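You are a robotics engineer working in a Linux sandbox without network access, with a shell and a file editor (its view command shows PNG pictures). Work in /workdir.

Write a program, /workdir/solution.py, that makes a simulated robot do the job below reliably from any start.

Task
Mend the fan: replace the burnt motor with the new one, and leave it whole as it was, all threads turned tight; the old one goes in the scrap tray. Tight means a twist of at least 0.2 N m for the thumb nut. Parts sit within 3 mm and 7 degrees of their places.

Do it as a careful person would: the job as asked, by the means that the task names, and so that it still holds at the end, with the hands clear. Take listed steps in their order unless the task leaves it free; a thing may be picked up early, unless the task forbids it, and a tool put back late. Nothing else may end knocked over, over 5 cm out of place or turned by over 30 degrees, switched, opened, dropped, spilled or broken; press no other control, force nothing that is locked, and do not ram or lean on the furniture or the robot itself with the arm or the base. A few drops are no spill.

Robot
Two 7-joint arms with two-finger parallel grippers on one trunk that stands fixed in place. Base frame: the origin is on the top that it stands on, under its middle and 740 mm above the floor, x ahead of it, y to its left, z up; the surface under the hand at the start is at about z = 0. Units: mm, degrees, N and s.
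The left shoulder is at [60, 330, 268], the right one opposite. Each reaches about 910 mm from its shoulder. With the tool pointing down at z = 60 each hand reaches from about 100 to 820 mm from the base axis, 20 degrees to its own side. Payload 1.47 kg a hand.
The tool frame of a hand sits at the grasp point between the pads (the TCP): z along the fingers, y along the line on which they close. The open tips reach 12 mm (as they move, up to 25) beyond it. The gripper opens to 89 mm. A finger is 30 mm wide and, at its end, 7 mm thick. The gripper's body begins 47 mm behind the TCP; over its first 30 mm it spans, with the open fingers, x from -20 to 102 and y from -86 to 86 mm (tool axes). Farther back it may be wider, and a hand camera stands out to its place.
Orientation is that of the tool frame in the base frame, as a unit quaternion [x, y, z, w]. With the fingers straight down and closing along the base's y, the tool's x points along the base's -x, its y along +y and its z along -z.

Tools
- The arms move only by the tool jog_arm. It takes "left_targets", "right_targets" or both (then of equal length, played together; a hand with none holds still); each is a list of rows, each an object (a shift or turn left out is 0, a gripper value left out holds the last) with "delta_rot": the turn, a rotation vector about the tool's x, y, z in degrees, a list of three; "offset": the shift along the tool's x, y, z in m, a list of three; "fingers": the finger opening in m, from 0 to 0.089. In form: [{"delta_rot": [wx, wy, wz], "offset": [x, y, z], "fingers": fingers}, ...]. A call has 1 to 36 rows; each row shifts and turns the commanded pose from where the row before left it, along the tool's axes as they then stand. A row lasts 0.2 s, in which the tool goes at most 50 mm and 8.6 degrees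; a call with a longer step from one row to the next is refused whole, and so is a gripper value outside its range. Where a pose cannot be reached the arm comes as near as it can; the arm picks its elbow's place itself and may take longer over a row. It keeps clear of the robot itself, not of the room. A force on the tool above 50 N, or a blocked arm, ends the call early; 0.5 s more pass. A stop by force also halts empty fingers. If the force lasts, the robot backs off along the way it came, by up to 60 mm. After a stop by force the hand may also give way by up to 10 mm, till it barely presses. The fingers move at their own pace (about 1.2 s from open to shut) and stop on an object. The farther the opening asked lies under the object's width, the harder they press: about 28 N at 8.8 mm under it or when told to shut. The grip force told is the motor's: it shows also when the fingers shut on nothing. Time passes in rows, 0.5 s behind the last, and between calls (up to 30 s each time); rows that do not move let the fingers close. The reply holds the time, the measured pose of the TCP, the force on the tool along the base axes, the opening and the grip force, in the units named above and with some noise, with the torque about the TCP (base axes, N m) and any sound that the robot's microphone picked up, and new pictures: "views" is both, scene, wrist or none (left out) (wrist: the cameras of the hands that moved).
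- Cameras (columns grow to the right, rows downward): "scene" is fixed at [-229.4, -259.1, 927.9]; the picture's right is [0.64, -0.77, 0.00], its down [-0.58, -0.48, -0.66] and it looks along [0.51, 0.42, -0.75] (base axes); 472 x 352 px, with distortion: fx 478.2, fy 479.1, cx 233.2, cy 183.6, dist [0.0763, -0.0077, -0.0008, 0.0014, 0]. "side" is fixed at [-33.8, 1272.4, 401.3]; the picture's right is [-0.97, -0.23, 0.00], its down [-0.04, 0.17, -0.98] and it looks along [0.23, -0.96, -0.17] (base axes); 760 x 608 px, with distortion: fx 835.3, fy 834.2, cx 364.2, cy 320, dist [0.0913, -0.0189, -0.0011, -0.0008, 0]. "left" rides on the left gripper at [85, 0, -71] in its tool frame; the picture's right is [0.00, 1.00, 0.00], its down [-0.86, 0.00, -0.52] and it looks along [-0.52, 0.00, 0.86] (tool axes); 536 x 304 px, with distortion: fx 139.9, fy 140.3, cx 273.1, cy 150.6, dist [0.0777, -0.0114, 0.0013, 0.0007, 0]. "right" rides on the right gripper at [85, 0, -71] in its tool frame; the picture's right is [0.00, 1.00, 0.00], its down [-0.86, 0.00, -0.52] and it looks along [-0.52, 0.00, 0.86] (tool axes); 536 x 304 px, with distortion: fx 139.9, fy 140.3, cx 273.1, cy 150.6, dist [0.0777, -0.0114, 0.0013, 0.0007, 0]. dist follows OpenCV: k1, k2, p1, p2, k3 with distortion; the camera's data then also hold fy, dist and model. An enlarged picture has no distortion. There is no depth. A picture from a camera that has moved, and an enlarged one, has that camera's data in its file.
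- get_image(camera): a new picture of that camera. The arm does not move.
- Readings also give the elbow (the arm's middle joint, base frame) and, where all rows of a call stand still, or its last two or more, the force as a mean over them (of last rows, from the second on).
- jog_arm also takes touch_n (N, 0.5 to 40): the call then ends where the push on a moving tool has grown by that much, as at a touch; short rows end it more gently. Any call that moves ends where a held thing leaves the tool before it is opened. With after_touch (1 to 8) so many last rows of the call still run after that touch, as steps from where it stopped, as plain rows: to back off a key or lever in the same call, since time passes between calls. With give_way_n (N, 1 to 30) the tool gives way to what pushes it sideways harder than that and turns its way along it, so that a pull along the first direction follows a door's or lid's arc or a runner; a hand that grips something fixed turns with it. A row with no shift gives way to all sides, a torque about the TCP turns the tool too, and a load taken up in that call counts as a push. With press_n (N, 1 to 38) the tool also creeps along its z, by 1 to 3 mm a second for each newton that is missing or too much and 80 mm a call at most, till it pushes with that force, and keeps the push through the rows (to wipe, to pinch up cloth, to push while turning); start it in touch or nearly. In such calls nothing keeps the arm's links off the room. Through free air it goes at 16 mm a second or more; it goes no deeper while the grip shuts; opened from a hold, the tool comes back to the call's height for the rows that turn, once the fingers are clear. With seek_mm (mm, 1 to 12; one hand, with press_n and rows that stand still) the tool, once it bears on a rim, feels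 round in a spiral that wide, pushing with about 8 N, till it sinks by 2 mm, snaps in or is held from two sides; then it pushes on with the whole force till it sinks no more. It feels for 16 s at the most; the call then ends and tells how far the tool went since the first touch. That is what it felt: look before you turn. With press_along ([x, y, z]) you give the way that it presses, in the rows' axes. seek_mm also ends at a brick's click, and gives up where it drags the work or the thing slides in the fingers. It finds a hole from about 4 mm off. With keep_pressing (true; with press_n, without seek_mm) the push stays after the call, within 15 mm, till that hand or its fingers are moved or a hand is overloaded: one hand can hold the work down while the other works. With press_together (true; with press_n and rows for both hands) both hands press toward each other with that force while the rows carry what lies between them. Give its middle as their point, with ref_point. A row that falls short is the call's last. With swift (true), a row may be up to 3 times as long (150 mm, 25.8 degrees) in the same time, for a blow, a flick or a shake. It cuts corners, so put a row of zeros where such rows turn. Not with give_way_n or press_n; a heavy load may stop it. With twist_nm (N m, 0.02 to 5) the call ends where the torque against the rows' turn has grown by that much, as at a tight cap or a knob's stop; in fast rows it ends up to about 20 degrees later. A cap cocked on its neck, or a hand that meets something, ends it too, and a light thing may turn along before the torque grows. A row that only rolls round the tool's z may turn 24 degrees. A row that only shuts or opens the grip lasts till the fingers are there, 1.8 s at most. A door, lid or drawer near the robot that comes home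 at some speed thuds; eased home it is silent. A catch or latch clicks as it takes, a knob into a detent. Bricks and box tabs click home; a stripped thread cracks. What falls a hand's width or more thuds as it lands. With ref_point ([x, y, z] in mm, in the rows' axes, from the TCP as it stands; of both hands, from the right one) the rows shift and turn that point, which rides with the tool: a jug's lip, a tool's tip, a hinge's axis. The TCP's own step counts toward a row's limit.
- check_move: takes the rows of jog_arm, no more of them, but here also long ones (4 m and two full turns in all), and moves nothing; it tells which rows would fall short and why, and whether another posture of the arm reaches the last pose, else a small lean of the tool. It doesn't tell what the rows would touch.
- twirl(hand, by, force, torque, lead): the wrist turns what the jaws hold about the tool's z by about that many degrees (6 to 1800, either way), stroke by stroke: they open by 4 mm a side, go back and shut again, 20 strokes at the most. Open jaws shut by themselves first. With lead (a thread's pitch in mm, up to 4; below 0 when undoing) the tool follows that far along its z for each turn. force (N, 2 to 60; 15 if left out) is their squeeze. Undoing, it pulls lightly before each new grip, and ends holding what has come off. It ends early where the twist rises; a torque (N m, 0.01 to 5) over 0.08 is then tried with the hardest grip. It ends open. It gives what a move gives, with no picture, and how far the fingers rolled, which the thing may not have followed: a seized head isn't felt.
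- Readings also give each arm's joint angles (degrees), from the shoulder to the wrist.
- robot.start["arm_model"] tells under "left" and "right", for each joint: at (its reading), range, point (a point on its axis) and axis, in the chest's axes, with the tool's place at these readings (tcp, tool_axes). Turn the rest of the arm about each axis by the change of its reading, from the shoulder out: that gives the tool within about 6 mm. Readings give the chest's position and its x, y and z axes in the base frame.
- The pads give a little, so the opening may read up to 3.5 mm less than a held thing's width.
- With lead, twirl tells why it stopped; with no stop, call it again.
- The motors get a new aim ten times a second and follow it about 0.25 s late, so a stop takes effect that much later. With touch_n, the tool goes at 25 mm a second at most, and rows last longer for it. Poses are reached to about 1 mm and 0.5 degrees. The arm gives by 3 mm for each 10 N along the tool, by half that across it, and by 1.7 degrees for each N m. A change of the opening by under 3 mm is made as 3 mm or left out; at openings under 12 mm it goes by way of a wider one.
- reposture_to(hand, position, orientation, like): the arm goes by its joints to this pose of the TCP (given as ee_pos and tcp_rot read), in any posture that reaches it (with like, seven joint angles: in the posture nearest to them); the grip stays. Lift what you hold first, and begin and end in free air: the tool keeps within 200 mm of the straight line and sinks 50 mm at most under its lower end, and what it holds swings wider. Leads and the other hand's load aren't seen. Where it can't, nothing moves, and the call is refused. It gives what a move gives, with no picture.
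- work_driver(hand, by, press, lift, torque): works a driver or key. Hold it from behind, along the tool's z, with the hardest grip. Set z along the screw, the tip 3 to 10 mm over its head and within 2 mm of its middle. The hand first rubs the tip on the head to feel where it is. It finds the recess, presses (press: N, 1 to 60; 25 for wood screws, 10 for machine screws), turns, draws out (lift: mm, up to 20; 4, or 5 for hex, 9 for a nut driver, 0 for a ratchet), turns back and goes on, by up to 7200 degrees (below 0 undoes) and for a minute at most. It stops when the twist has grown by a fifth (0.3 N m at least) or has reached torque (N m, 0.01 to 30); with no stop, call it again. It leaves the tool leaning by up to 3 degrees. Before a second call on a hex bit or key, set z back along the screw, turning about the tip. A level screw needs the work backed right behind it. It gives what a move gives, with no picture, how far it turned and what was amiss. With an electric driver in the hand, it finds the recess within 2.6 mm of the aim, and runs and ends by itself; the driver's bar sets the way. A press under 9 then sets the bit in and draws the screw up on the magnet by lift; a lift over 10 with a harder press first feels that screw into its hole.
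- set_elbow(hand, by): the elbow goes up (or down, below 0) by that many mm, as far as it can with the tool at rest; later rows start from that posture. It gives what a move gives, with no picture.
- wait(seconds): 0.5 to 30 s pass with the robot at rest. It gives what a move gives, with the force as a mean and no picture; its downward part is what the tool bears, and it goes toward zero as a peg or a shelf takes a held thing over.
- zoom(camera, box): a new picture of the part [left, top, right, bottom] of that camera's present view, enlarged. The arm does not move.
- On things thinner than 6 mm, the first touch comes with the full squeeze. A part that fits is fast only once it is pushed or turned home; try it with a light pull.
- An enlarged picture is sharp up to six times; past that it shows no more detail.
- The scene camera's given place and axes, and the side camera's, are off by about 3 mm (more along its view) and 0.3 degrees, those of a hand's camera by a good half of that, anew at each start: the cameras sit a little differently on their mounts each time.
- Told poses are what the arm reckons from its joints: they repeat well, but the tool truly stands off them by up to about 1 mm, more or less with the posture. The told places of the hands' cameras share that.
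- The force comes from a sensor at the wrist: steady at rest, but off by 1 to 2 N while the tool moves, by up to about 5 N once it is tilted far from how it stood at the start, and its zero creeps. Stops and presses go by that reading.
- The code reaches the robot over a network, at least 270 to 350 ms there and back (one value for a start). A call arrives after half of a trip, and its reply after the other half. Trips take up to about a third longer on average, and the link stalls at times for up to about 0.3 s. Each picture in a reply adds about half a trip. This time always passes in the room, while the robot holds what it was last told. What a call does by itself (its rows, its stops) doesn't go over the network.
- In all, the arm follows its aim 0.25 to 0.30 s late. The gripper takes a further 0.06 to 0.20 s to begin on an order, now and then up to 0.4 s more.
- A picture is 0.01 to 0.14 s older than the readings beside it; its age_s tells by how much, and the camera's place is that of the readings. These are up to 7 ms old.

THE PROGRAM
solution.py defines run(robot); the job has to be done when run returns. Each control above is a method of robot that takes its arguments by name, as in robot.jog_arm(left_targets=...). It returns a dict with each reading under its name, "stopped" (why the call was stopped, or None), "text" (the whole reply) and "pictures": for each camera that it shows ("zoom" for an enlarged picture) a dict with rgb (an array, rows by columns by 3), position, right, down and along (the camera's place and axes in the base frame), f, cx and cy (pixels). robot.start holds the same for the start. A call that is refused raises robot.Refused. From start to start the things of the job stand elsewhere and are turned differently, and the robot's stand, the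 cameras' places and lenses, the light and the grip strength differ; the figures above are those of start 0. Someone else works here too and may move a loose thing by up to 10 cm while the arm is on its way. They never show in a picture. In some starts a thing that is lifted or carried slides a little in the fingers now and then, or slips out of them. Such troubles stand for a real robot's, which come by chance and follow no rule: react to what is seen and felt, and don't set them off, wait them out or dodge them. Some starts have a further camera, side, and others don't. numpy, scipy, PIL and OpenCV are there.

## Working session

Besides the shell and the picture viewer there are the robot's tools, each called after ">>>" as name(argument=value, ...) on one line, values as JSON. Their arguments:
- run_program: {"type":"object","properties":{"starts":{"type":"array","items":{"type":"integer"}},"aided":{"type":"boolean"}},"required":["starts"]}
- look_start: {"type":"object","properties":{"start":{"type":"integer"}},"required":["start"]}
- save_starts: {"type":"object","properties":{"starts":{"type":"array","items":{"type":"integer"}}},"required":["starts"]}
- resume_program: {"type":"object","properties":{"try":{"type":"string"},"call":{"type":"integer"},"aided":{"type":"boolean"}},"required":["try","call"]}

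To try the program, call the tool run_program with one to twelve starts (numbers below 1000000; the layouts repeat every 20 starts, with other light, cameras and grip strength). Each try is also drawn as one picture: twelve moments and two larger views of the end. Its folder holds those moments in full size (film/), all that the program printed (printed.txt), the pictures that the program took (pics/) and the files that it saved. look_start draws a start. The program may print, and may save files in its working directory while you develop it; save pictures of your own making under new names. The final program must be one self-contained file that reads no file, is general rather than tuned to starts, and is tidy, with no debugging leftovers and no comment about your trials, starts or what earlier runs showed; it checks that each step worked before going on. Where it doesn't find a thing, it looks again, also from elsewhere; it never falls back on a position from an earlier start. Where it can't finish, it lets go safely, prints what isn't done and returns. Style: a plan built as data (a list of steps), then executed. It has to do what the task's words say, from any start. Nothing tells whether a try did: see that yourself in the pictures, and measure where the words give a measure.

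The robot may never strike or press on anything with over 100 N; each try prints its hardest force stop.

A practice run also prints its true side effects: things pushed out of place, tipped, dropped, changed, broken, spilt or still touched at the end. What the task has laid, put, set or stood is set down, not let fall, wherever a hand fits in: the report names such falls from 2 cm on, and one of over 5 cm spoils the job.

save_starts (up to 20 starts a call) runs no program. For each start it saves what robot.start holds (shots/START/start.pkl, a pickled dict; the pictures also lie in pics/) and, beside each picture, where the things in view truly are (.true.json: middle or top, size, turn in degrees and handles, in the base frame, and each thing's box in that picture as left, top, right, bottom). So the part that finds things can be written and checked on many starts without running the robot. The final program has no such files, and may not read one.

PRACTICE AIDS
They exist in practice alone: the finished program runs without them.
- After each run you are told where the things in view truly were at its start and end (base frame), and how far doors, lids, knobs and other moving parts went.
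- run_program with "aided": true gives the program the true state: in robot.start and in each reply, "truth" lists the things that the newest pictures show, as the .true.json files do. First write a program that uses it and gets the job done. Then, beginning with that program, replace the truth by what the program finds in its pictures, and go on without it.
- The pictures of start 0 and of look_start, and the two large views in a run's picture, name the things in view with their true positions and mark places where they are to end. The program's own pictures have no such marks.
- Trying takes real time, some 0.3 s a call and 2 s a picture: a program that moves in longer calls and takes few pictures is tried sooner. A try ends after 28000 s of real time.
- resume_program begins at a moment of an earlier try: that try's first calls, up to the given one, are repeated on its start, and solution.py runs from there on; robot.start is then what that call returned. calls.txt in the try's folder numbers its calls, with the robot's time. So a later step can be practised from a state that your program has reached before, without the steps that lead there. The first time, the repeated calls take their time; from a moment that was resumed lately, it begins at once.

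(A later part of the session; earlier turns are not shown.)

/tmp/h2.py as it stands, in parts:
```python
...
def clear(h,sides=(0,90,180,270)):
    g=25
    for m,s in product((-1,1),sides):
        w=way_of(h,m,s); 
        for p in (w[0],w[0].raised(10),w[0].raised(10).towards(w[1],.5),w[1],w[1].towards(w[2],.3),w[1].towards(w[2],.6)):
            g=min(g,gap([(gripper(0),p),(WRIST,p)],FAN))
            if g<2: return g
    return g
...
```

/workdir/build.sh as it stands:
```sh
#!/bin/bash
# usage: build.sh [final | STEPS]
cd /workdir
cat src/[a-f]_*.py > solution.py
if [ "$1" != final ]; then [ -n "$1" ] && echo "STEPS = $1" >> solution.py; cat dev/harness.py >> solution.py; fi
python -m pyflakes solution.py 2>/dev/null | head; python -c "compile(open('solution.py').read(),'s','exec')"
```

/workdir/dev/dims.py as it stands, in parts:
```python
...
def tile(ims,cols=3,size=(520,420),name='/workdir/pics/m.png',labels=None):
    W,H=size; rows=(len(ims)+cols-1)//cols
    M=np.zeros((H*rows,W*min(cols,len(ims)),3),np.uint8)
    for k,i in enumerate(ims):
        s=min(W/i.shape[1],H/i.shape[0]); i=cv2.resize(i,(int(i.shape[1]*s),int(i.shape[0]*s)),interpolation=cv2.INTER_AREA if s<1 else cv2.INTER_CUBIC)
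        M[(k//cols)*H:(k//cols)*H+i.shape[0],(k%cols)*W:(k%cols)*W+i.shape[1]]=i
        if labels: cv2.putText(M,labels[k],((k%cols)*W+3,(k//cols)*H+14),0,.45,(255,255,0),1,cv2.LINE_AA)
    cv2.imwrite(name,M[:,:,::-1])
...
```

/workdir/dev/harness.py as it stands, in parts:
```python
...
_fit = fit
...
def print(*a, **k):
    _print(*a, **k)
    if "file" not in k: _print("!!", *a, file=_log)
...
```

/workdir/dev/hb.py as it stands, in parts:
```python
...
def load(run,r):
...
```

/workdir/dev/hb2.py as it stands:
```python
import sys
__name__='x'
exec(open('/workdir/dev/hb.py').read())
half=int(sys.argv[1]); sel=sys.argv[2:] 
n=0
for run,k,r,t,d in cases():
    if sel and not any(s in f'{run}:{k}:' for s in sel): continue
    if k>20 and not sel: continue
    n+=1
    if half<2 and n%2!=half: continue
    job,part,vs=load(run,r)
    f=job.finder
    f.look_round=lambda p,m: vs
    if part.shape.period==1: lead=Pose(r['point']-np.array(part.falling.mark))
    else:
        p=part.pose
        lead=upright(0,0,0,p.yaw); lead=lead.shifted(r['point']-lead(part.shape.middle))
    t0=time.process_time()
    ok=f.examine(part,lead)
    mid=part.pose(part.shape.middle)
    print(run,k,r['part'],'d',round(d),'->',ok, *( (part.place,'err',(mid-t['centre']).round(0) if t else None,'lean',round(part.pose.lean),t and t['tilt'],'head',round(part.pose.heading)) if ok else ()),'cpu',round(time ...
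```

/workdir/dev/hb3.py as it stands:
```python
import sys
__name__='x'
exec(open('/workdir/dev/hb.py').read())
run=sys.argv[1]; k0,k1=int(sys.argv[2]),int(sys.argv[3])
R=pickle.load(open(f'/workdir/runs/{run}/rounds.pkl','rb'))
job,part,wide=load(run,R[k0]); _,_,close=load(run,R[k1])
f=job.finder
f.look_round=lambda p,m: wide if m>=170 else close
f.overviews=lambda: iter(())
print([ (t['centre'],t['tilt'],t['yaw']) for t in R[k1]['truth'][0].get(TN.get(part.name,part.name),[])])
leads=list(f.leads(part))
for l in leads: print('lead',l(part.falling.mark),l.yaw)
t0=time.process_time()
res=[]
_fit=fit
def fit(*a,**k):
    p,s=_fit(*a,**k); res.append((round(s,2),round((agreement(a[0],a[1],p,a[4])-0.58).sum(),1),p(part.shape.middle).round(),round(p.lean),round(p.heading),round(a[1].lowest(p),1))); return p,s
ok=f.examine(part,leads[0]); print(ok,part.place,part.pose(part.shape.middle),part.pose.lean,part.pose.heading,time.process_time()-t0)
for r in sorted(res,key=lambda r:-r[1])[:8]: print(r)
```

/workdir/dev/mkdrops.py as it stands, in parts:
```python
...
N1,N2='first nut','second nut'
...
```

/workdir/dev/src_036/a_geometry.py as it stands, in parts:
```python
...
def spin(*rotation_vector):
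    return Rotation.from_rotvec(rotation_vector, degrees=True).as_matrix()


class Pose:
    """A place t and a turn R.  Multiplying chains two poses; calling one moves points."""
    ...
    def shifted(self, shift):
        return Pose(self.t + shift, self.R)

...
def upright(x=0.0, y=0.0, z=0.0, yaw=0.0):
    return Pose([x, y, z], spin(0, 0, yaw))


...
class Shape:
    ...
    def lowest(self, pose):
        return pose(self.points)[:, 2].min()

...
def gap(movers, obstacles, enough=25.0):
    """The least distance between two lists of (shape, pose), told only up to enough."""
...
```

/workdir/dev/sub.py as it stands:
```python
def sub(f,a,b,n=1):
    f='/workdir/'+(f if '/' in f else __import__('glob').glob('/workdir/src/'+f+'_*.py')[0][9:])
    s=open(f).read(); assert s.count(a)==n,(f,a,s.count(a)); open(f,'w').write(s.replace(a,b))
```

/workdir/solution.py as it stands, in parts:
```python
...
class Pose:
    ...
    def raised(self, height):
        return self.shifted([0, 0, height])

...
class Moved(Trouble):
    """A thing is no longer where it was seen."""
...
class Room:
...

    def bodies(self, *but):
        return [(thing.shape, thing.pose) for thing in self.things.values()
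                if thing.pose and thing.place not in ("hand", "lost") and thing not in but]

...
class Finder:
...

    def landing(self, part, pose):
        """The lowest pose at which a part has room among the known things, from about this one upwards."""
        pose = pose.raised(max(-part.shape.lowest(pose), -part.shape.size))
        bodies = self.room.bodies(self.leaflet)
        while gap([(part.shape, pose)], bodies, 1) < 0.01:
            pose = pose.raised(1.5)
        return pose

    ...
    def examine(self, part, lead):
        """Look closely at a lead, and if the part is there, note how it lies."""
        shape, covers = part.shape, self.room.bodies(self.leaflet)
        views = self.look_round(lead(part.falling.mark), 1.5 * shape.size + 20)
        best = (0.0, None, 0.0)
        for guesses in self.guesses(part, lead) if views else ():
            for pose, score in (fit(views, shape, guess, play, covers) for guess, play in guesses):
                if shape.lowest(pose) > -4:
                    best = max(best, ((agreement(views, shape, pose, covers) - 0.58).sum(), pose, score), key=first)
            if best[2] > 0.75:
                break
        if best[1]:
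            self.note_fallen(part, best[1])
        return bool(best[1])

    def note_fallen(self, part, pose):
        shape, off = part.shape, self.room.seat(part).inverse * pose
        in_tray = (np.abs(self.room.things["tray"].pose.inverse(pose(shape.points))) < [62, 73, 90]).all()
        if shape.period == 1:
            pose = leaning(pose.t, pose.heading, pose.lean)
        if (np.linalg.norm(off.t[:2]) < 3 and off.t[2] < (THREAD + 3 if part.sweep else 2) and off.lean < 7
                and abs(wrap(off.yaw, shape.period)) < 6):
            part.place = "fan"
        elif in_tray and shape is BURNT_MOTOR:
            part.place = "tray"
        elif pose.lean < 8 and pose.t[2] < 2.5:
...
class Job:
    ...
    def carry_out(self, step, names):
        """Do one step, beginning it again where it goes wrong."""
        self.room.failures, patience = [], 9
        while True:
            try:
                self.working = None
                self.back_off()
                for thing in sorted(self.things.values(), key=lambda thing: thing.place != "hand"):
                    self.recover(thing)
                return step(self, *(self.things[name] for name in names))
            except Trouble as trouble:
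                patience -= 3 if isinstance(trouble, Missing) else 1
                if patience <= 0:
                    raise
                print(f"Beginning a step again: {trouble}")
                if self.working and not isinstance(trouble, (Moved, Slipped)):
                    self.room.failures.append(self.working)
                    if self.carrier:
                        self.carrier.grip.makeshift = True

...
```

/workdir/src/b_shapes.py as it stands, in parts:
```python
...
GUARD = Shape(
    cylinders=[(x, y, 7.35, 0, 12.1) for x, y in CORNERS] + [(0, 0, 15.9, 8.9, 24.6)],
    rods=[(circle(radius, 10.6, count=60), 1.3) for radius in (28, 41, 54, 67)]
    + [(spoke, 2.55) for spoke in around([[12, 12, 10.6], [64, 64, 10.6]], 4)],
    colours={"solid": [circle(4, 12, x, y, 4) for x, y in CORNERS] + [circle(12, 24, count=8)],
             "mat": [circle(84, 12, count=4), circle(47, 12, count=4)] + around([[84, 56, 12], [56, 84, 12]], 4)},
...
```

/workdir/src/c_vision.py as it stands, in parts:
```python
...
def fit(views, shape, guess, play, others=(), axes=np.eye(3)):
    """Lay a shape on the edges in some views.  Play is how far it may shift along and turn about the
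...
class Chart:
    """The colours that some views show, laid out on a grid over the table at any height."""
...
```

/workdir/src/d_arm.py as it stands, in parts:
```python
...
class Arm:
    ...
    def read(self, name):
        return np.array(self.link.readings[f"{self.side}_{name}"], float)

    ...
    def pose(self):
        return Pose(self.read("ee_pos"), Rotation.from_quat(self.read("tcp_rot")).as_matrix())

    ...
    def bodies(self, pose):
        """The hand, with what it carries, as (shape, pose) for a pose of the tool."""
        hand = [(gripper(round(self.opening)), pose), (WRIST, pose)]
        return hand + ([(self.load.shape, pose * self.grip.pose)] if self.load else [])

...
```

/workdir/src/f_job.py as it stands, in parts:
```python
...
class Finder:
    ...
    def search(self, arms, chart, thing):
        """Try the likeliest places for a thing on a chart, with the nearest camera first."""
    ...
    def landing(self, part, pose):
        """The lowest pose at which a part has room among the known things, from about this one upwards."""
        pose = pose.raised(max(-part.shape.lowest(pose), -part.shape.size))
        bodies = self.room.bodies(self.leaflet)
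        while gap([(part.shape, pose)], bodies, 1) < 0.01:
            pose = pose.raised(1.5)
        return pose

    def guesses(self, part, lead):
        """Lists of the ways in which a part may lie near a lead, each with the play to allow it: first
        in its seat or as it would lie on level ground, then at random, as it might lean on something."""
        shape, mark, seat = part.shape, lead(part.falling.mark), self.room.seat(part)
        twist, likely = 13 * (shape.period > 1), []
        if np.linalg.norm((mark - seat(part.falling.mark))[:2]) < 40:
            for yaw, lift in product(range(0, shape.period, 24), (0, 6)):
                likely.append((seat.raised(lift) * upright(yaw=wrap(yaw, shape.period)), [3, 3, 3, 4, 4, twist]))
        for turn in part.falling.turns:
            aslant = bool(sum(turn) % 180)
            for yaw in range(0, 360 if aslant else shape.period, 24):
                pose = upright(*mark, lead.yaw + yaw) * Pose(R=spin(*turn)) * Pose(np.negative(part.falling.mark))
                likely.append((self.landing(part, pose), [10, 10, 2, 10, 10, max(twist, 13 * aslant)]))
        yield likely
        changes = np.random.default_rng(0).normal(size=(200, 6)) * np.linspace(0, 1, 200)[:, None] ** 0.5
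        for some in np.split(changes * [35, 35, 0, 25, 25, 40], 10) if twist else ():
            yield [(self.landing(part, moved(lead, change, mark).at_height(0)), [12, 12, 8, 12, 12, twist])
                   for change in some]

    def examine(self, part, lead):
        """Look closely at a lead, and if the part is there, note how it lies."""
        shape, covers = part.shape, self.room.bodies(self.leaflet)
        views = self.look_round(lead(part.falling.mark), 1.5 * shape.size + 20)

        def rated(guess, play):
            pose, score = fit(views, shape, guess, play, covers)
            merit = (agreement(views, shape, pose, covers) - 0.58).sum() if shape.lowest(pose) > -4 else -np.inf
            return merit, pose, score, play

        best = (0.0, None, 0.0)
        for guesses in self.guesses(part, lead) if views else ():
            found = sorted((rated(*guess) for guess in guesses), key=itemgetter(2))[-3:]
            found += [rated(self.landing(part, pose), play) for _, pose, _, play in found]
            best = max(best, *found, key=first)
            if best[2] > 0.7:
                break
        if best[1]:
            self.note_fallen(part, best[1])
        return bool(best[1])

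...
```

```bash
cd /workdir && cat > /tmp/t.py <<'E'
import sys
__name__='x'
exec(open('/workdir/dev/hb.py').read())
run='036_start1'
R=pickle.load(open(f'/workdir/runs/{run}/rounds.pkl','rb'))
job,part,vs=load(run,R[1])
covers=job.room.bodies(job.finder.leaflet)
print([ (t) for t in R[1]['truth'][0]['new motor']])
sh=part.shape
for yaw,lean in ((180,-55),(180,55),(0,55),(0,-55)):
    p=upright(yaw=yaw)*Pose(R=spin(lean,0,0)); p=p.shifted(np.array([296,353,37])-p(sh.middle))
    q,s=fit(vs,sh,p,[5,5,5,5,5,5],covers)
    print(yaw,lean,round(s,2),q(sh.middle),q.lean,q.heading,sh.lowest(q),q(part.falling.mark))
import inspect
print(open('/workdir/dev/dims.py').read()[-1500:])
E
python /tmp/t.py
```

```text
[{'name': 'new motor', 'centre': [296.0, 353.0, 37.0], 'size': [46.0, 71.0, 82.0], 'yaw': 90.0, 'tilt': 55, 'foot_top_z': [-6.0, 79.0]}]
180 -55 0.86 [295.62 354.65  36.3 ] 54.58929926267762 -90.48762425852972 -0.8893757849806398 [273.27 373.25  23.19]
180 55 0.23 [292.38 351.86  34.2 ] 59.082236597877234 95.67386643460438 -2.600650021884384 [271.88 330.69  22.  ]
0 55 0.47 [293.35 354.1   33.07] 57.97397179538756 -92.25895510790664 -4.402609596142346 [316.59 372.83  21.83]
0 -55 0.22 [299.51 355.38  35.39] 57.71050815489265 87.45095494879209 -1.145842950318153 [321.14 335.25  23.39]
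 v=x[off[m]]; S[m]=(mk(**dict(zip(d,v))),[mk(**dict(zip(d,v+1e-4*e))) for e in np.eye(len(v))])
        out=[]
        for k,(v,c,m,p,s6,ofn) in enumerate(items):
            v.remount(x[off[c]]); sh,shs=S[m]; po=moved(p,x[off[k]],p.t)
            o=[(S[n][0] if isinstance(n,str) else n,po*q) for n,q in ofn]
            mt=fit(v,sh,po,[6,6,0,0,0,3] if r==0 else [2,2,0,0,0,1],o)[0] if r<3 else po
            e=mt.inverse(v.eye)
            pts,px,nr,g=v.edges(sh,mt,o); f,w=v.nearest_edges(px,nr,6 if r<6 else 4)
            f=f+((pts-po(mt.inverse(pts)))*g).sum(1)
            base=sh.outline(e); idx=np.array([np.argmin(np.linalg.norm(base-q,axis=1)) for q in mt.inverse(pts)])
            J=np.zeros((len(pts),len(x)))
            if shs: J[:,off[m]]=np.stack([(((s.outline(e)[idx]-base[idx])@po.R.T)*g).sum(1)/1e-4 if len(s.points)==len(sh.points) else 0*f for s in shs],1)
            J[:,off[k]]=leverage(pts,g,po.t); J[:,off[c]]=-leverage(pts,g,v.eye)@np.kron(np.eye(2),v.camera.R)
            if 'side' in str(c): w=w*.1
            N+=(J.T*w)@J; b+=(J.T*w)@f
            out.append((v,[(sh,po)]+o,f'{k} {m} {agreement(v,sh,po,o):.2f} {x[off[k]].round(1)}'))
        x+=np.linalg.solve(N,b)
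    sd=np.sqrt(np.diag(np.linalg.inv(N)))
    for m,(mk,d,db) in models.items(): print(m,', '.join(f'{n}={a:.2f}(±{s:.1f})' for n,a,s in zip(d,x[off[m]],sd[off[m]])))
    for c in {i[1] for i in items}: print(c,x[off[c]],sd[off[c]])
    if verbose:
        for o in out: print(o[2])
    return out
```

```bash
cd /workdir && python - <<'E'
exec(open('/workdir/dev/sub.py').read())
sub('f','''            return merit, pose, score, play
''','''            return merit, pose, score
''')
sub('f','''            found += [rated(self.landing(part, pose), play) for _, pose, _, play in found]
''','''            found += [rated(pose, [5, 5, 4, 8, 8, 8 * (shape.period > 1 or pose.lean > 10)]) for _, pose, _ in found]
''')
sub('f','''        twist, likely = 13 * (shape.period > 1), []
''','''        twist, wobble, likely = 13 * (shape.period > 1), np.degrees(2.7 / shape.size), []
''')
sub('f','''                likely.append((self.landing(part, pose), [10, 10, 2, 10, 10, max(twist, 13 * aslant)]))
''','''                shift = 8 + shape.size / 8
                likely.append((self.landing(part, pose), [shift, shift, 2, wobble, wobble, max(twist, 13 * aslant)]))
''')
E
(timeout 500 python dev/hb3.py 036_start1 0 1 > /tmp/h0.txt 2>&1 & timeout 500 python dev/hb3.py 036_start13 0 1 > /tmp/h1.txt 2>&1; wait); cat /tmp/h0.txt /tmp/h1.txt
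```

```text
[([296.0, 353.0, 37.0], 55, 90.0)]
lead [268.8  370.38  42.  ] 0.0
lead [282.8  358.38  30.  ] 0.0
lead [270.86 372.27  18.  ] -176.62819483531266
lead [194.95 330.71  17.92] 84.44415232339968
False lost [192.8  308.38 190.18] 0.17426490165890918 68.56361554827613 126.456154587
(np.float64(0.54), np.float64(-24.9), array([299., 348.,  45.]), 56, -94, np.float64(7.1))
(np.float64(0.54), np.float64(-26.3), array([286., 366.,  39.]), 29, -119, np.float64(-5.8))
(np.float64(0.04), np.float64(-31.8), array([143., 359.,  50.]), 39, 156, np.float64(0.2))
(np.float64(0.51), np.float64(-44.8), array([290., 345.,  51.]), 55, -90, np.float64(13.5))
(np.float64(0.51), np.float64(-45.2), array([300., 347.,  46.]), 56, -90, np.float64(9.2))
(np.float64(0.49), np.float64(-58.7), array([290., 344.,  52.]), 55, -91, np.float64(15.5))
(np.float64(0.06), np.float64(-59.8), array([148., 355.,  53.]), 46, -177, np.float64(2.7))
(np.float64(0.46), np.float64(-69.8), array([284., 366.,  41.]), 23, -110, np.float64(-0.6))
[([279.0, 327.0, 16.0], 111, -24.0)]
lead [263.55 307.36  12.  ] 0.0
lead [237.55 311.36  30.  ] 0.0
lead [243.74 304.12  18.  ] -112.56389670625256
lead [200.39 339.15  17.96] -125.85174304295495
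True astray [280.66 324.88  15.66] 109.82292982681457 -25.580087047617848 40.606002123
(np.float64(0.79), np.float64(128.0), array([281., 325.,  16.]), 110, -26, np.float64(-0.9))
(np.float64(0.79), np.float64(127.7), array([281., 325.,  16.]), 110, -26, np.float64(-1.0))
(np.float64(0.78), np.float64(123.2), array([281., 325.,  16.]), 110, -26, np.float64(-0.9))
(np.float64(0.78), np.float64(121.5), array([281., 325.,  16.]), 109, -26, np.float64(-0.6))
(np.float64(0.77), np.float64(119.7), array([281., 325.,  16.]), 109, -25, np.float64(-0.5))
(np.float64(0.51), np.float64(-46.5), array([283., 320.,  17.]), 108, -33, np.float64(-0.2))
(np.float64(0.48), np.float64(-62.4), array([238., 342.,  37.]), 56, 158, np.float64(-1.2))
(np.float64(0.45), np.float64(-68.3), array([240., 341.,  16.]), 107, 161, np.float64(-1.9))
```

```bash
cd /workdir && cat >> /tmp/t.py <<'E'
print('-----')
p=upright(yaw=180)*Pose(R=spin(-55,0,0)); p=p.shifted(np.array([295.6,354.6,36.3])-p(sh.middle))
for t in job.things.values():
    if t.pose: print(t.name,t.place,t.pose.t,round(t.pose.yaw),gap([(sh,p)],[(t.shape,t.pose)]))
tile([(vs[i],[(sh,p)]+covers,'') for i in range(2)]) if 0 else None
cv2.imwrite('/workdir/pics/m.png',np.vstack([v.rgb[:,:,::-1] for v in vs]).astype(np.uint8))
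print([(t['name'],t['centre']) for ts in R[1]['truth'][0].values() for t in ts])
E
python /tmp/t.py | sed -n '/-----/,$p'
```

```text
-----
frame table [178.74 161.58  -0.03] 0 25.0
tray table [ 238.93 -200.53    0.  ] 0 25.0
leaflet table [431. 118.   0.] -12 25.0
new motor lost [191.45 294.83 149.62] 84 25.0
burnt motor tray [ 239.05 -200.33    4.  ] 0 25.0
grommet table [172.07 -36.63   0.  ] 90 25.0
bridge table [ 551.23 -163.42    0.  ] 0 25.0
first nut table [172.87  26.76   0.  ] 45 25.0
second nut table [235.45   5.4    0.  ] 135 25.0
wheel table [ 403.78 -183.5     0.  ] 49 25.0
guard table [321.01 443.88   0.  ] 135 0.0Traceback (most recent call last):
  File "/tmp/t.py", line 22, in <module>
    print([(t['name'],t['centre']) for ts in R[1]['truth'][0].values() for t in ts])
                      ~^^^^^^^^^^
KeyError: 'centre'
```

View /workdir/pics/m.png

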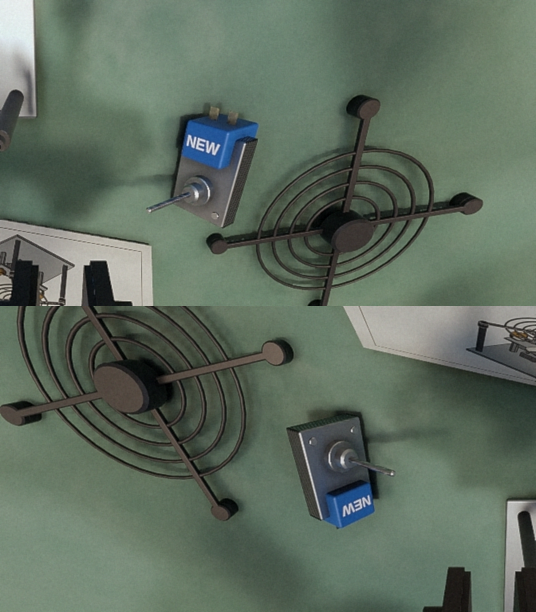

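```bash
cd /workdir && sed -i '$d' /tmp/t.py && cat >> /tmp/t.py <<'E'
print([(t['name'],t.get('centre'),t.get('yaw'),t.get('tilt')) for ts in R[1]['truth'][0].values() for t in ts])
g=job.things['guard']
_,_,wide=load(run,R[0])
for play in (10,20,30):
    q,s=fit(wide,GUARD,g.pose,[play,play,0,0,0,play/2],[]); print(play,q.t,q.yaw,s)
ch=Chart(wide,g.pose.t[:2]-200,g.pose.t[:2]+200,2)
print([(round(s,2),p.t,p.yaw) for s,p in ch.search(GUARD)])
E
python /tmp/t.py | sed -n '/-----/,$p' | tail -5; grep -n "guard" runs/036_start1/log.txt | head; grep -n "TEST" -A12 runs/036_start1/log.txt | cut -c1-200 | head -30
```

```text
[('new motor', [296.0, 353.0, 37.0], 90.0, 55), ('grommet', [173.0, -37.0, 7.0], 0.0, 0), ('motor bridge', [551.0, -164.0, 6.0], -90.0, 0), ('fan wheel', [406.0, -184.0, 16.0], -40.0, 0), ('thumb nut', [236.0, 5.0, 9.0], -145.0, 0), ('thumb nut', [173.0, 26.0, 9.0], 116.0, 0), ('fan guard', [353.0, 496.0, 14.0], 56.0, 0), ('burnt motor', [254.0, -200.0, 45.0], -90.0, 0), ('scrap', None, -90.0, None), ('leaflet', [427.0, 118.0, 133.0], -102.0, 0), ('fan frame', [179.0, 161.0, 53.0], -90.0, 0)]
10 [321.74 451.3    0.  ] 132.06297190374943 0.2965580775133533
20 [315.44 421.1    0.  ] 138.53281017360845 0.2984541292341962
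30 [303.72 413.9    0.  ] 138.72956976804699 0.32282390210257295
[(0.58, array([299.01, 381.88,   0.  ]), np.float64(-39.0)), (0.37, array([391.01, 325.88,   0.  ]), np.float64(9.0)), (0.31, array([251.01, 481.88,   0.  ]), np.float64(-36.0))]
36:== take_off ['guard'] call 29 real 50 cpu 5
49:    grip guard cost 9.1 left makeshift False short 0.0 tool [179.  160.9 136.3] y-115.9 l180.0
68:    fit check_grip #62 guard s=0.90 like=0.69 [320.8 444.4 165.3] y135.0 l0.6 d=[ 0.9 -0.3  0.8] [ 0.2  0.5 -0.3] ERR [0.8 0.4 0.3] -0.0 tilt 0
69:    fit check_grip #62 guard s=0.90 like=0.69 [320.8 444.4 165.3] y135.0 l0.7 d=[ 1.  -0.3  0.8] [ 0.3  0.6 -0.3] ERR [0.8 0.4 0.3] -0.0 tilt 0
76:    fit confirm #70 guard s=0.76 like=1.00 [321.  443.9   0. ] y135.4 d=[ 1.  -1.1  0. ] [0.  0.  0.4] ERR [ 1.  -1.1  0. ] 0.4 tilt 0
1071:!! Not done: put in new motor; put in grommet; put in bridge; screw on first nut; screw on second nut; put in wheel; snap on guard; clear hands
381:    TEST DROP ('new motor', 'put_in') 150 0 0
382-  [352] t=780 r jog_36  p=[200.2 307.7 174.9] y-6 l20.1 F=[ 0.   0.1 -3. ] T=0.02 w=71.3 g=26.9 j=[70 45  1 62 19 79 72]  
383-  [353] t=781 r jog_2  p=[199.7 307.7 183.1] y-6 l20.0 F=[ 0.   0.1 -2.8] T=0.02 w=71.3 g=27.0 j=[70 44  1 61 19 80 72]  
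384-  [354] t=782 r jog_1  p=[199.7 307.7 183. ] y-6 l20.0 F=[ 0.2  0.3 -2.8] T=0.03 w=71.3 g=27.1 j=[70 44  1 61 19 80 72]  
385-  [355] t=786 r jog_5 [0.079, 0] p=[199.6 307.7 182.8] y-6 l20.0 F=[0.  0.1 0. ] T=0.03 w=0.0 g=20.6 j=[70 44  1 61 19 80 72]  heard: thud
386-  [356] t=787 r jog_4  p=[199.6 307.7 182.8] y-6 l20.0 F=[0.4 0.1 0.1] T=0.03 w=0.0 g=21.3 j=[70 44  1 61 19 80 72]  
387-!! Beginning a step again: the new motor slipped out of the fingers
388-  [357] t=789 r jog_2 [0.014] p=[199.6 307.7 182.8] y-6 l20.0 F=[0.5 0.4 0.4] T=0.04 w=14.0 g=0.1 j=[70 44  1 61 19 80 72]  
389-  [358] t=791 r jog_3 {'touch_n': 12} p=[199.5 307.6 195.3] y-6 l20.1 F=[0.2 0.3 0.2] T=0.04 w=14.0 g=0.1 j=[70 44  1 60 19 82 73]  
390-  [359] t=792 r jog_1  p=[199.6 307.1 205.4] y-6 l20.1 F=[ 0.1 -0.1  0.4] T=0.01 w=14.0 g=0.0 j=[70 44  2 58 19 83 74]  
391-    hunt new motor last [191.4 294.8 149.6] y84.4
392-  [360] t=795 r repo  p=[297.9 270.6 205.1] y60 l0.1 F=[0.  0.  0.9] T=0.02 w=14.0 g=0.0 j=[67 37  2 68 -1 74  9]  
393-  [362] t=799 r repo  p=[230.6 202.7 205. ] y-150 l0.3 F=[-0.2  0.3 -0.2] T=0.01 w=14.0 g=0.0 j=[  72   18    0   98    0   64 -138]  
```

```bash
cd /workdir && python - <<'E'
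exec(open('/workdir/dev/sub.py').read())
sub('f','''    def landing(self, part, pose):
        """The lowest pose at which a part has room among the known things, from about this one upwards."""
        pose = pose.raised(max(-part.shape.lowest(pose), -part.shape.size))
        bodies = self.room.bodies(self.leaflet)
''','''    def landing(self, part, pose, but=()):
        """The lowest pose at which a part has room among the known things, from about this one upwards."""
        pose = pose.raised(max(-part.shape.lowest(pose), -part.shape.size))
        bodies = self.room.bodies(self.leaflet, *but)
''')
sub('f','''                shift = 8 + shape.size / 8
                likely.append((self.landing(part, pose), [shift, shift, 2, wobble, wobble, max(twist, 13 * aslant)]))
''','''                over, pushed = self.landing(part, pose), self.landing(part, pose, but=self.room.loose_parts())
                play = [8 + shape.size / 8] * 2 + [2, wobble, wobble, max(twist, 13 * aslant)]
                likely += [(over, play)] + [(pushed, play)] * bool(pushed.t[2] < over.t[2] - 2)
''')
sub('f','''        if best[1]:
            self.note_fallen(part, best[1])
        return bool(best[1])
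''','''        if best[1]:
            self.note_fallen(part, best[1])
            self.check_neighbours(part, views)
        return bool(best[1])

    def check_neighbours(self, part, views):
        """See that a part that has fallen has not knocked another one aside."""
        for other in self.room.loose_parts():
            body, covers = (other.shape, other.pose), self.room.bodies(self.leaflet, other)
            if (other is not part and gap([(part.shape, part.pose)], [body]) < 8
                    and fit(views, *body, [3, 3, 0, 0, 0, 3], covers)[1] < 0.45):
                other.place = "lost"
                raise Moved(f"the {other.name} has been knocked aside")
''')
sub('e','''    def bodies(self, *but):''','''    def loose_parts(self):
        return [thing for thing in self.things.values() if thing.handlings and thing.place == "table"]

    def bodies(self, *but):''')
sub('f','''                for thing in sorted(self.things.values(), key=lambda thing: thing.place != "hand"):
''','''                for thing in sorted(self.things.values(), key=lambda each: (each.place != "hand", each.place != "lost")):
''')
E
sed -i 's/^ok=f.examine(part,leads\[0\]); /try: ok=f.examine(part,leads[0])\nexcept Trouble as e: ok=e\n/' dev/hb3.py
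sed -i 's/^    ok=f.examine(part,lead)/    try: ok=f.examine(part,lead)\n    except Trouble as e: ok=str(e)/' dev/hb2.py
(timeout 500 python dev/hb3.py 036_start1 0 1 > /tmp/h0.txt 2>&1 & timeout 500 python dev/hb3.py 034_start17 7 8 > /tmp/h1.txt 2>&1; wait); cat /tmp/h0.txt /tmp/h1.txt; ./build.sh final; python dev/lint.py solution.py | tail -3
```

```text
[([296.0, 353.0, 37.0], 55, 90.0)]
lead [268.8  370.38  42.  ] 0.0
lead [282.8  358.38  30.  ] 0.0
lead [270.86 372.27  18.  ] -176.62819483531266
lead [194.95 330.71  17.92] 84.44415232339968
the guard has been knocked aside astray [295.61 354.68  36.26] 54.544587809402714 -90.49111878371882 63.690096180000005
(np.float64(0.86), np.float64(177.4), array([296., 355.,  36.]), 55, -90, np.float64(-0.9))
(np.float64(0.86), np.float64(177.1), array([296., 355.,  36.]), 55, -91, np.float64(-0.9))
(np.float64(0.85), np.float64(173.9), array([296., 355.,  36.]), 55, -91, np.float64(-0.8))
(np.float64(0.85), np.float64(170.1), array([296., 355.,  36.]), 55, -90, np.float64(-0.8))
(np.float64(0.82), np.float64(124.8), array([296., 393.,  12.]), 120, 90, np.float64(-10.1))
(np.float64(0.55), np.float64(-17.1), array([295., 395.,  17.]), 110, 91, np.float64(0.2))
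(np.float64(0.51), np.float64(-44.8), array([290., 345.,  51.]), 55, -90, np.float64(13.5))
(np.float64(0.51), np.float64(-45.2), array([300., 347.,  46.]), 56, -90, np.float64(9.2))
[([110.0, 141.0, 7.0], 0, -38.0)]
lead [176.06   7.57  18.  ] 0.0
lead [ 98.06 139.57  42.  ] 0.0
lead [ 74.06 -38.43   8.  ] 45.5
lead [110.06 141.57  33.5 ] 45.00000000000001
True astray [177.64   9.27  19.98] 158.40142019038865 -31.15427593945268 16.484416859
(np.float64(0.6), np.float64(4.1), array([178.,   9.,  20.]), 158, -31, np.float64(9.6))
(np.float64(0.6), np.float64(3.6), array([178.,   9.,  20.]), 159, -33, np.float64(9.4))
(np.float64(0.6), np.float64(2.9), array([178.,   9.,  20.]), 159, -33, np.float64(9.4))
(np.float64(0.6), np.float64(2.9), array([178.,   9.,  20.]), 159, -33, np.float64(9.3))
(np.float64(0.59), np.float64(2.1), array([178.,   9.,  20.]), 158, -31, np.float64(9.6))
(np.float64(0.59), np.float64(2.0), array([178.,   9.,  20.]), 159, -32, np.float64(9.7))
(np.float64(0.57), np.float64(-1.7), array([178.,   9.,  20.]), 159, -32, np.float64(9.9))
(np.float64(0.55), np.float64(-5.1), array([178.,  10.,  21.]), 157, -25, np.float64(10.3))
unused globals {'run'}
unused methods []
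long lines [(1892, 121)]
```

```bash
cd /workdir && python - <<'E'
exec(open('/workdir/dev/sub.py').read())
sub('f','''                for thing in sorted(self.things.values(), key=lambda each: (each.place != "hand", each.place != "lost")):
''','''                for thing in sorted(self.things.values(), key=lambda it: (it.place != "hand", it.place != "lost")):
''')
s=open('dev/hb2.py').read()
s=s.replace("n=0\n","n=0\nSC=[]\n_fit=fit\ndef fit(*a,**k):\n    p,s=_fit(*a,**k); SC.append(s); return p,s\n").replace("    t0=time.process_time()\n","    t0=time.process_time(); SC.clear()\n").replace("'cpu',round","'best',round(max(SC),2),'cpu',round")
s=s.replace("    n+=1\n","    if os.environ.get('SMALL') and (r['part'] not in('grommet','first nut','second nut') or d>37): continue\n    n+=1\n")
open('dev/hb2.py','w').write(s)
E
(SMALL=1 timeout 560 python dev/hb2.py 0  > /tmp/h0.txt 2>&1 &  SMALL=1 timeout 560 python dev/hb2.py 1 > /tmp/h1.txt 2>&1; wait); cat /tmp/h0.txt /tmp/h1.txt | sort -V
```

```text
034_start0 3 grommet d 6 -> True table err [ 1. -0.  0.] lean 0 0 head 0 best 0.97 cpu 17
034_start2 1 first nut d 32 -> True fan err [-0. -0. -6.] lean 0 0 head -162 best 0.94 cpu 16
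034_start3 4 first nut d 2 -> True table err [-2. -0. -1.] lean 0 0 head 0 best 0.9 cpu 15
034_start5 1 second nut d 0 -> True table err [-0. -1. -1.] lean 0 0 head 0 best 0.88 cpu 15
034_start5 4 grommet d 23 -> True fan err [-0. -0.  0.] lean 0 0 head 36 best 0.81 cpu 16
034_start5 10 grommet d 1 -> True table err [ 1. -0.  0.] lean 0 0 head 0 best 0.95 cpu 15
034_start7 1 second nut d 4 -> True table err [ 1.  1. -1.] lean 0 0 head 0 best 0.9 cpu 15
034_start7 12 grommet d 7 -> True table err [0. 0. 0.] lean 0 0 head 0 best 0.83 cpu 17
034_start7 14 first nut d 2 -> True table err [ 1.  2. -1.] lean 0 0 head 0 best 0.8 cpu 15
034_start9 1 second nut d 9 -> True table err [ 2.  2. -1.] lean 0 0 head 0 best 0.91 cpu 30
034_start9 2 second nut d 27 -> False best 0.22 cpu 16
034_start9 4 second nut d 36 -> False best 0.16 cpu 15
034_start9 7 second nut d 17 -> True astray err [-1. -1.  8.] lean 42 0 head 53 best 0.7 cpu 31
034_start9 9 second nut d 8 -> True fan err [ 0.  0. -6.] lean 0 0 head -76 best 0.95 cpu 16
034_start10 3 first nut d 2 -> True table err [ 1. -1. -1.] lean 0 0 head 0 best 0.95 cpu 15
034_start11 1 first nut d 16 -> False best 0.43 cpu 18
034_start11 2 first nut d 20 -> False best 0.41 cpu 17
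034_start11 3 first nut d 4 -> True fan err [-0.  0. -6.] lean 0 0 head -13 best 0.87 cpu 17
034_start11 5 second nut d 2 -> True fan err [-0. -0. -6.] lean 0 0 head -10 best 0.88 cpu 17
034_start17 2 grommet d 15 -> True fan err [ 0. -0.  0.] lean 0 0 head 49 best 0.8 cpu 19
034_start17 11 grommet d 18 -> False best 0.32 cpu 15
034_start19 3 first nut d 3 -> True astray err [0. 1. 0.] lean 48 49 head 53 best 0.96 cpu 16
034_start19 5 first nut d 2 -> True astray err [0. 0. 0.] lean 48 49 head 54 best 0.97 cpu 15
036_start2 1 first nut d 33 -> False best 0.32 cpu 17
036_start2 3 first nut d 1 -> True astray err [-0. -0.  0.] lean 175 180 head -1 best 0.83 cpu 17
036_start2 7 first nut d 3 -> True astray err [-0. -1. -0.] lean 179 180 head -123 best 0.86 cpu 15
036_start2 11 first nut d 2 -> True astray err [-0.  1. -1.] lean 90 90 head -148 best 0.86 cpu 17
036_start2 12 first nut d 16 -> False best 0.26 cpu 15
036_start2 15 first nut d 3 -> True astray err [-0.  1. -0.] lean 89 90 head -148 best 0.87 cpu 16
036_start2 16 first nut d 21 -> False best 0.41 cpu 17
036_start9 1 second nut d 3 -> True astray err [ 1.  1. -2.] lean 89 90 head 36 best 0.79 cpu 16
036_start9 3 second nut d 1 -> True table err [ 2.  2. -1.] lean 0 0 head 0 best 0.9 cpu 16
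036_start9 7 first nut d 6 -> True astray err [ 1.  2. -1.] lean 2 0 head -72 best 0.91 cpu 16
036_start9 9 first nut d 1 -> True table err [ 2.  3. -1.] lean 0 0 head 0 best 0.91 cpu 17
036_start9 11 first nut d 9 -> True astray err [ 1.  1. -1.] lean 4 0 head -93 best 0.9 cpu 15
036_start9 17 first nut d 1 -> True table err [ 2.  3. -1.] lean 0 0 head 0 best 0.89 cpu 17
036_start10 6 first nut d 24 -> False best 0.32 cpu 15
036_start10 7 first nut d 24 -> False best 0.36 cpu 15
036_start10 9 first nut d 29 -> False best 0.2 cpu 15
036_start10 10 first nut d 19 -> True table err [ 1.  0. -1.] lean 0 0 head 0 best 0.94 cpu 29
036_start10 14 first nut d 17 -> True table err [ 0. -0. -1.] lean 0 0 head 0 best 0.96 cpu 28
036_start10 17 first nut d 22 -> False best 0.49 cpu 24
036_start11 1 first nut d 29 -> False best 0.35 cpu 16
036_start11 2 first nut d 15 -> False best 0.41 cpu 20
036_start11 3 first nut d 4 -> True fan err [-0. -0. -6.] lean 0 0 head -16 best 0.87 cpu 17
036_start11 5 second nut d 3 -> True fan err [-1.  0. -6.] lean 0 0 head -16 best 0.93 cpu 17
036_start11 12 first nut d 2 -> True astray err [-2.  1. -0.] lean 5 0 head -19 best 0.94 cpu 17
036_start11 14 first nut d 0 -> True table err [-1.  1. -1.] lean 0 0 head 0 best 0.87 cpu 15
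036_start35 1 second nut d 4 -> True table err [-1.  1. -1.] lean 0 0 head 0 best 0.78 cpu 17
036_start35 3 second nut d 2 -> True table err [ 2.  2. -1.] lean 0 0 head 0 best 0.81 cpu 17
```

```bash
cd /workdir && python - <<'E'
exec(open('/workdir/dev/sub.py').read())
sub('f','covers) - 0.58).sum()','covers) - 0.64).sum()')
sub('f','if best[2] > 0.7:','if best[2] > 0.72:')
E
./build.sh final; python dev/lint.py solution.py | tail -2; cat dev/dryall.sh; timeout 560 bash dev/dryall.sh 2>&1 | tail -30
```

```text
unused methods []
long lines []
(timeout 1500 python dev/dry.py 0 1 2 3 4 5 6 7 8 9 > /tmp/a.txt 2>&1 &  timeout 1500 python dev/dry.py 10 11 12 13 14 15 16 17 18 19 > /tmp/b.txt 2>&1; wait); cat /tmp/a.txt /tmp/b.txt | uniq -c
      1 0 yf=110 motor=[317. 295.] sim=1276 cpu=20 hold:r(45,-79,105,55) guar:l(320,460) whee:r(194,-65) burn:r firs:r(320,103) seco:r(320,19) brid:r(341,-107) grom:r(320,166) burn:r(240,-250) new:r grom:r brid:r firs:r seco:r whee:r guar:l []
      1 1 yf=160 motor=[193. 294.] sim=1419 cpu=37 hold:r(45,-79,105,55) guar:l(320,460) whee:r(173,-23) burn:r firs:r(362,-170) seco:r(425,-191) brid:r(404,-275) grom:r(509,-170) burn:r(240,-200) [new motor cost 40 right mk False w 71 lean 20] new:r grom:r brid:r firs:r seco:r whee:r guar:l []
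      1 2 yf=10 motor=[ 31. 150.] sim=1370 cpu=32 hold:l(45,79,-105,55) guar:r(425,-275) whee:r(152,187) burn:r firs:r(236,-149) seco:r(173,-128) brid:r(404,-422) grom:r(299,-212) burn:l(218,-350) [new motor cost 32 right mk False w 46 lean 0] new:r grom:l brid:r firs:l seco:l whee:r guar:r []
      1 3 yf=-40 motor=[230.  91.] sim=1304 cpu=23 hold:r(49,-85,120,63) guar:l(320,208) whee:l(194,-212) burn:l firs:l(320,-44) seco:l(320,-128) brid:l(488,208) grom:l(320,19) burn:r(240,-400) new:r grom:r brid:l firs:l seco:l whee:l guar:r []
      1 4 yf=110 motor=[351. 250.] sim=1275 cpu=21 hold:r(45,-79,105,55) guar:l(341,418) whee:r(194,-65) burn:r firs:r(320,103) seco:r(320,40) brid:r(341,-86) grom:r(383,-191) burn:r(240,-250) new:r grom:r brid:r firs:r seco:r whee:r guar:l []
      1 5 yf=160 motor=[181. 423.] sim=1363 cpu=35 hold:r(45,-79,105,55) guar:l(362,376) whee:r(173,-23) burn:r firs:r(278,19) seco:r(278,-44) brid:r(383,-275) grom:r(488,-254) burn:r(218,-200) [new motor cost 41 left mk False w 71 lean 20] new:l grom:r brid:r firs:r seco:r whee:r guar:l []
      1 6 yf=-40 motor=[162. 147.] sim=1299 cpu=18 hold:l(45,79,-105,55) guar:r(425,-401) whee:r(299,124) burn:r firs:l(320,-44) seco:l(320,19) brid:l(152,-191) grom:l(320,-107) burn:r(240,-400) new:r grom:r brid:l firs:l seco:l whee:l guar:r []
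      1 7 yf=60 motor=[270. 228.] sim=1318 cpu=20 hold:r(45,-79,105,55) guar:l(362,355) whee:l(173,-128) burn:l firs:l(320,19) seco:r(299,-65) brid:r(320,-170) grom:r(173,208) burn:l(240,-300) new:r grom:r brid:r firs:r seco:r whee:l guar:l []
      1 8 yf=10 motor=[221. 222.] sim=1300 cpu=20 hold:r(49,-85,120,63) guar:l(362,355) whee:l(173,-170) burn:l firs:l(320,-65) seco:l(278,-128) brid:l(509,355) grom:l(341,-128) burn:l(218,-350) new:r grom:r brid:l firs:l seco:l whee:l guar:l []
      1 9 yf=60 motor=[314.  80.] sim=1317 cpu=19 hold:r(45,-79,105,55) guar:l(341,397) whee:l(173,-128) burn:l firs:l(320,-2) seco:r(299,-65) brid:r(173,208) grom:r(362,-44) burn:l(240,-300) new:l grom:l brid:r firs:r seco:r whee:l guar:l []
      1 10 yf=60 motor=[265. 364.] sim=1335 cpu=22 hold:r(45,-79,105,55) guar:l(404,397) whee:l(173,-128) burn:l firs:l(320,-23) seco:r(278,-86) brid:r(173,208) grom:r(320,-128) burn:l(240,-300) [new motor cost 22 right mk False w 71 lean 20] new:r grom:r brid:r firs:r seco:r whee:l guar:l []
      1 11 yf=60 motor=[196. 291.] sim=1440 cpu=31 hold:r(45,-79,105,55) guar:l(362,376) whee:l(173,-128) burn:l firs:l(278,-86) seco:r(194,208) brid:r(404,-275) grom:r(299,-149) burn:l(240,-300) [new motor cost 38 right mk False w 46 lean 20] new:r grom:l brid:r firs:l seco:r whee:l guar:l []
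      1 12 yf=60 motor=[324. 298.] sim=1326 cpu=24 hold:r(45,-79,105,55) guar:l(404,397) whee:l(173,-128) burn:l firs:l(320,61) seco:r(299,-65) brid:r(173,208) grom:r(320,124) burn:l(240,-300) new:r grom:r brid:r firs:r seco:r whee:l guar:l []
      1 13 yf=60 motor=[220. 370.] sim=1350 cpu=21 hold:r(45,-79,105,55) guar:l(362,418) whee:l(173,-128) burn:l firs:l(320,61) seco:r(299,-65) brid:r(173,208) grom:r(278,-128) burn:l(240,-300) [new motor cost 21 right mk False w 71 lean 20] new:r grom:l brid:r firs:r seco:r whee:l guar:l []
      1 14 yf=-140 motor=[ 67. 151.] sim=1365 cpu=22 hold:l(45,79,-105,55) guar:r(215,61) whee:l(341,208) burn:l firs:l(446,187) seco:l(215,-275) brid:l(530,208) grom:l(446,250) burn:r(240,-500) [new motor cost 20 right mk False w 71 lean 20] new:r grom:l brid:l firs:l seco:l whee:l guar:l []
      1 15 yf=60 motor=[232. 200.] sim=1336 cpu=23 hold:l(85,49,-150,63) guar:r(404,-422) whee:r(257,-128) burn:r firs:r(320,61) seco:r(320,-23) brid:r(341,187) grom:r(152,-86) burn:l(240,-300) new:l grom:l brid:r firs:r seco:r whee:l guar:r []
      1 16 yf=110 motor=[286. 280.] sim=1275 cpu=20 hold:r(45,-79,105,55) guar:l(341,418) whee:r(194,-65) burn:r firs:r(320,103) seco:r(320,40) brid:r(341,-65) grom:r(278,-128) burn:r(240,-250) new:r grom:r brid:r firs:r seco:r whee:r guar:l []
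      1 17 yf=10 motor=[206. 237.] sim=1319 cpu=22 hold:l(49,85,-120,63) guar:r(425,-422) whee:r(236,-170) burn:r firs:r(173,145) seco:r(236,145) brid:r(341,187) grom:r(131,187) burn:r(240,-350) new:r grom:r brid:r firs:r seco:r whee:l guar:r []
      1 18 yf=10 motor=[ 50. 224.] sim=1271 cpu=20 hold:l(49,85,-120,63) guar:r(236,208) whee:r(299,-149) burn:r firs:r(320,19) seco:r(341,-44) brid:r(404,-359) grom:r(320,82) burn:r(240,-350) [new motor cost 27 right mk False w 46 lean 20] new:r grom:r brid:r firs:r seco:r whee:r guar:r []
      1 19 yf=-40 motor=[130. 155.] sim=1357 cpu=24 hold:l(45,79,-105,55) guar:r(425,-338) whee:r(383,-506) burn:r firs:l(152,-191) seco:l(215,-191) brid:l(362,313) grom:l(215,103) burn:l(240,-400) new:r grom:r brid:l firs:l seco:l whee:r guar:r []
```

```bash
cd /workdir && cp -r src dev/src_037 && cat dev/mkdrops.py && cat > dev/drops3.txt <<'E'
{1:[('new motor',1,150)],
2:[(N1,0,90),('grommet',1,150)],
9:[(N2,0,40),('bridge',1,160),('wheel',1,160)],
4:[('new motor',1,165)],
12:[('burnt motor',0,150),('bridge',1,140)]}
E
./build.sh && python dev/mkdrops.py dev/drops3.txt && tail -8 solution.py | cut -c1-300
```

```text
"""Practice only: append to solution.py a table of deliberate let-gos, to exercise the recovery code."""
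import pickle,sys,numpy as np
N1,N2='first nut','second nut'
STEP={'guard':('take_off','snap_on'),'wheel':('take_off','put_in'),N1:('unscrew','screw_on'),N2:('unscrew','screw_on'),'bridge':('take_off','put_in'),'grommet':('take_off','put_in'),'burnt motor':('scrap',),'new motor':(0,'put_in')}
T=eval(open(sys.argv[1]).read())
tab=[(np.array(pickle.load(open(f'/workdir/shots/{n}/start.pkl','rb'))['left_ee_pos']).tolist(),{(p,STEP[p][k]):(h,0,0) for p,k,h in d}) for n,d in T.items()]
open('/workdir/solution.py','a').write(f"\n_TAB = {tab!r}\ndef DROPS(job): return next((dict(d) for p, d in _TAB if np.linalg.norm(job.arms[0].pose.t - p) < 2), {{}})\n")
_print = print
def print(*a, **k):
    _print(*a, **k)
    if "file" not in k: _print("!!", *a, file=_log)
if globals().get("STEPS"): PLAN = PLAN[:STEPS]

_TAB = [([400.6, 500.0, 275.9], {('new motor', 'put_in'): (150, 0, 0)}), ([381.0, 90.8, 353.8], {('first nut', 'unscrew'): (90, 0, 0), ('grommet', 'put_in'): (150, 0, 0)}), ([387.3, 253.3, 351.4], {('second nut', 'unscrew'): (40, 0, 0), ('bridge', 'put_in'): (160, 0, 0), ('wheel', 'put_in'): (160, 0
def DROPS(job): return next((dict(d) for p, d in _TAB if np.linalg.norm(job.arms[0].pose.t - p) < 2), {})
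```

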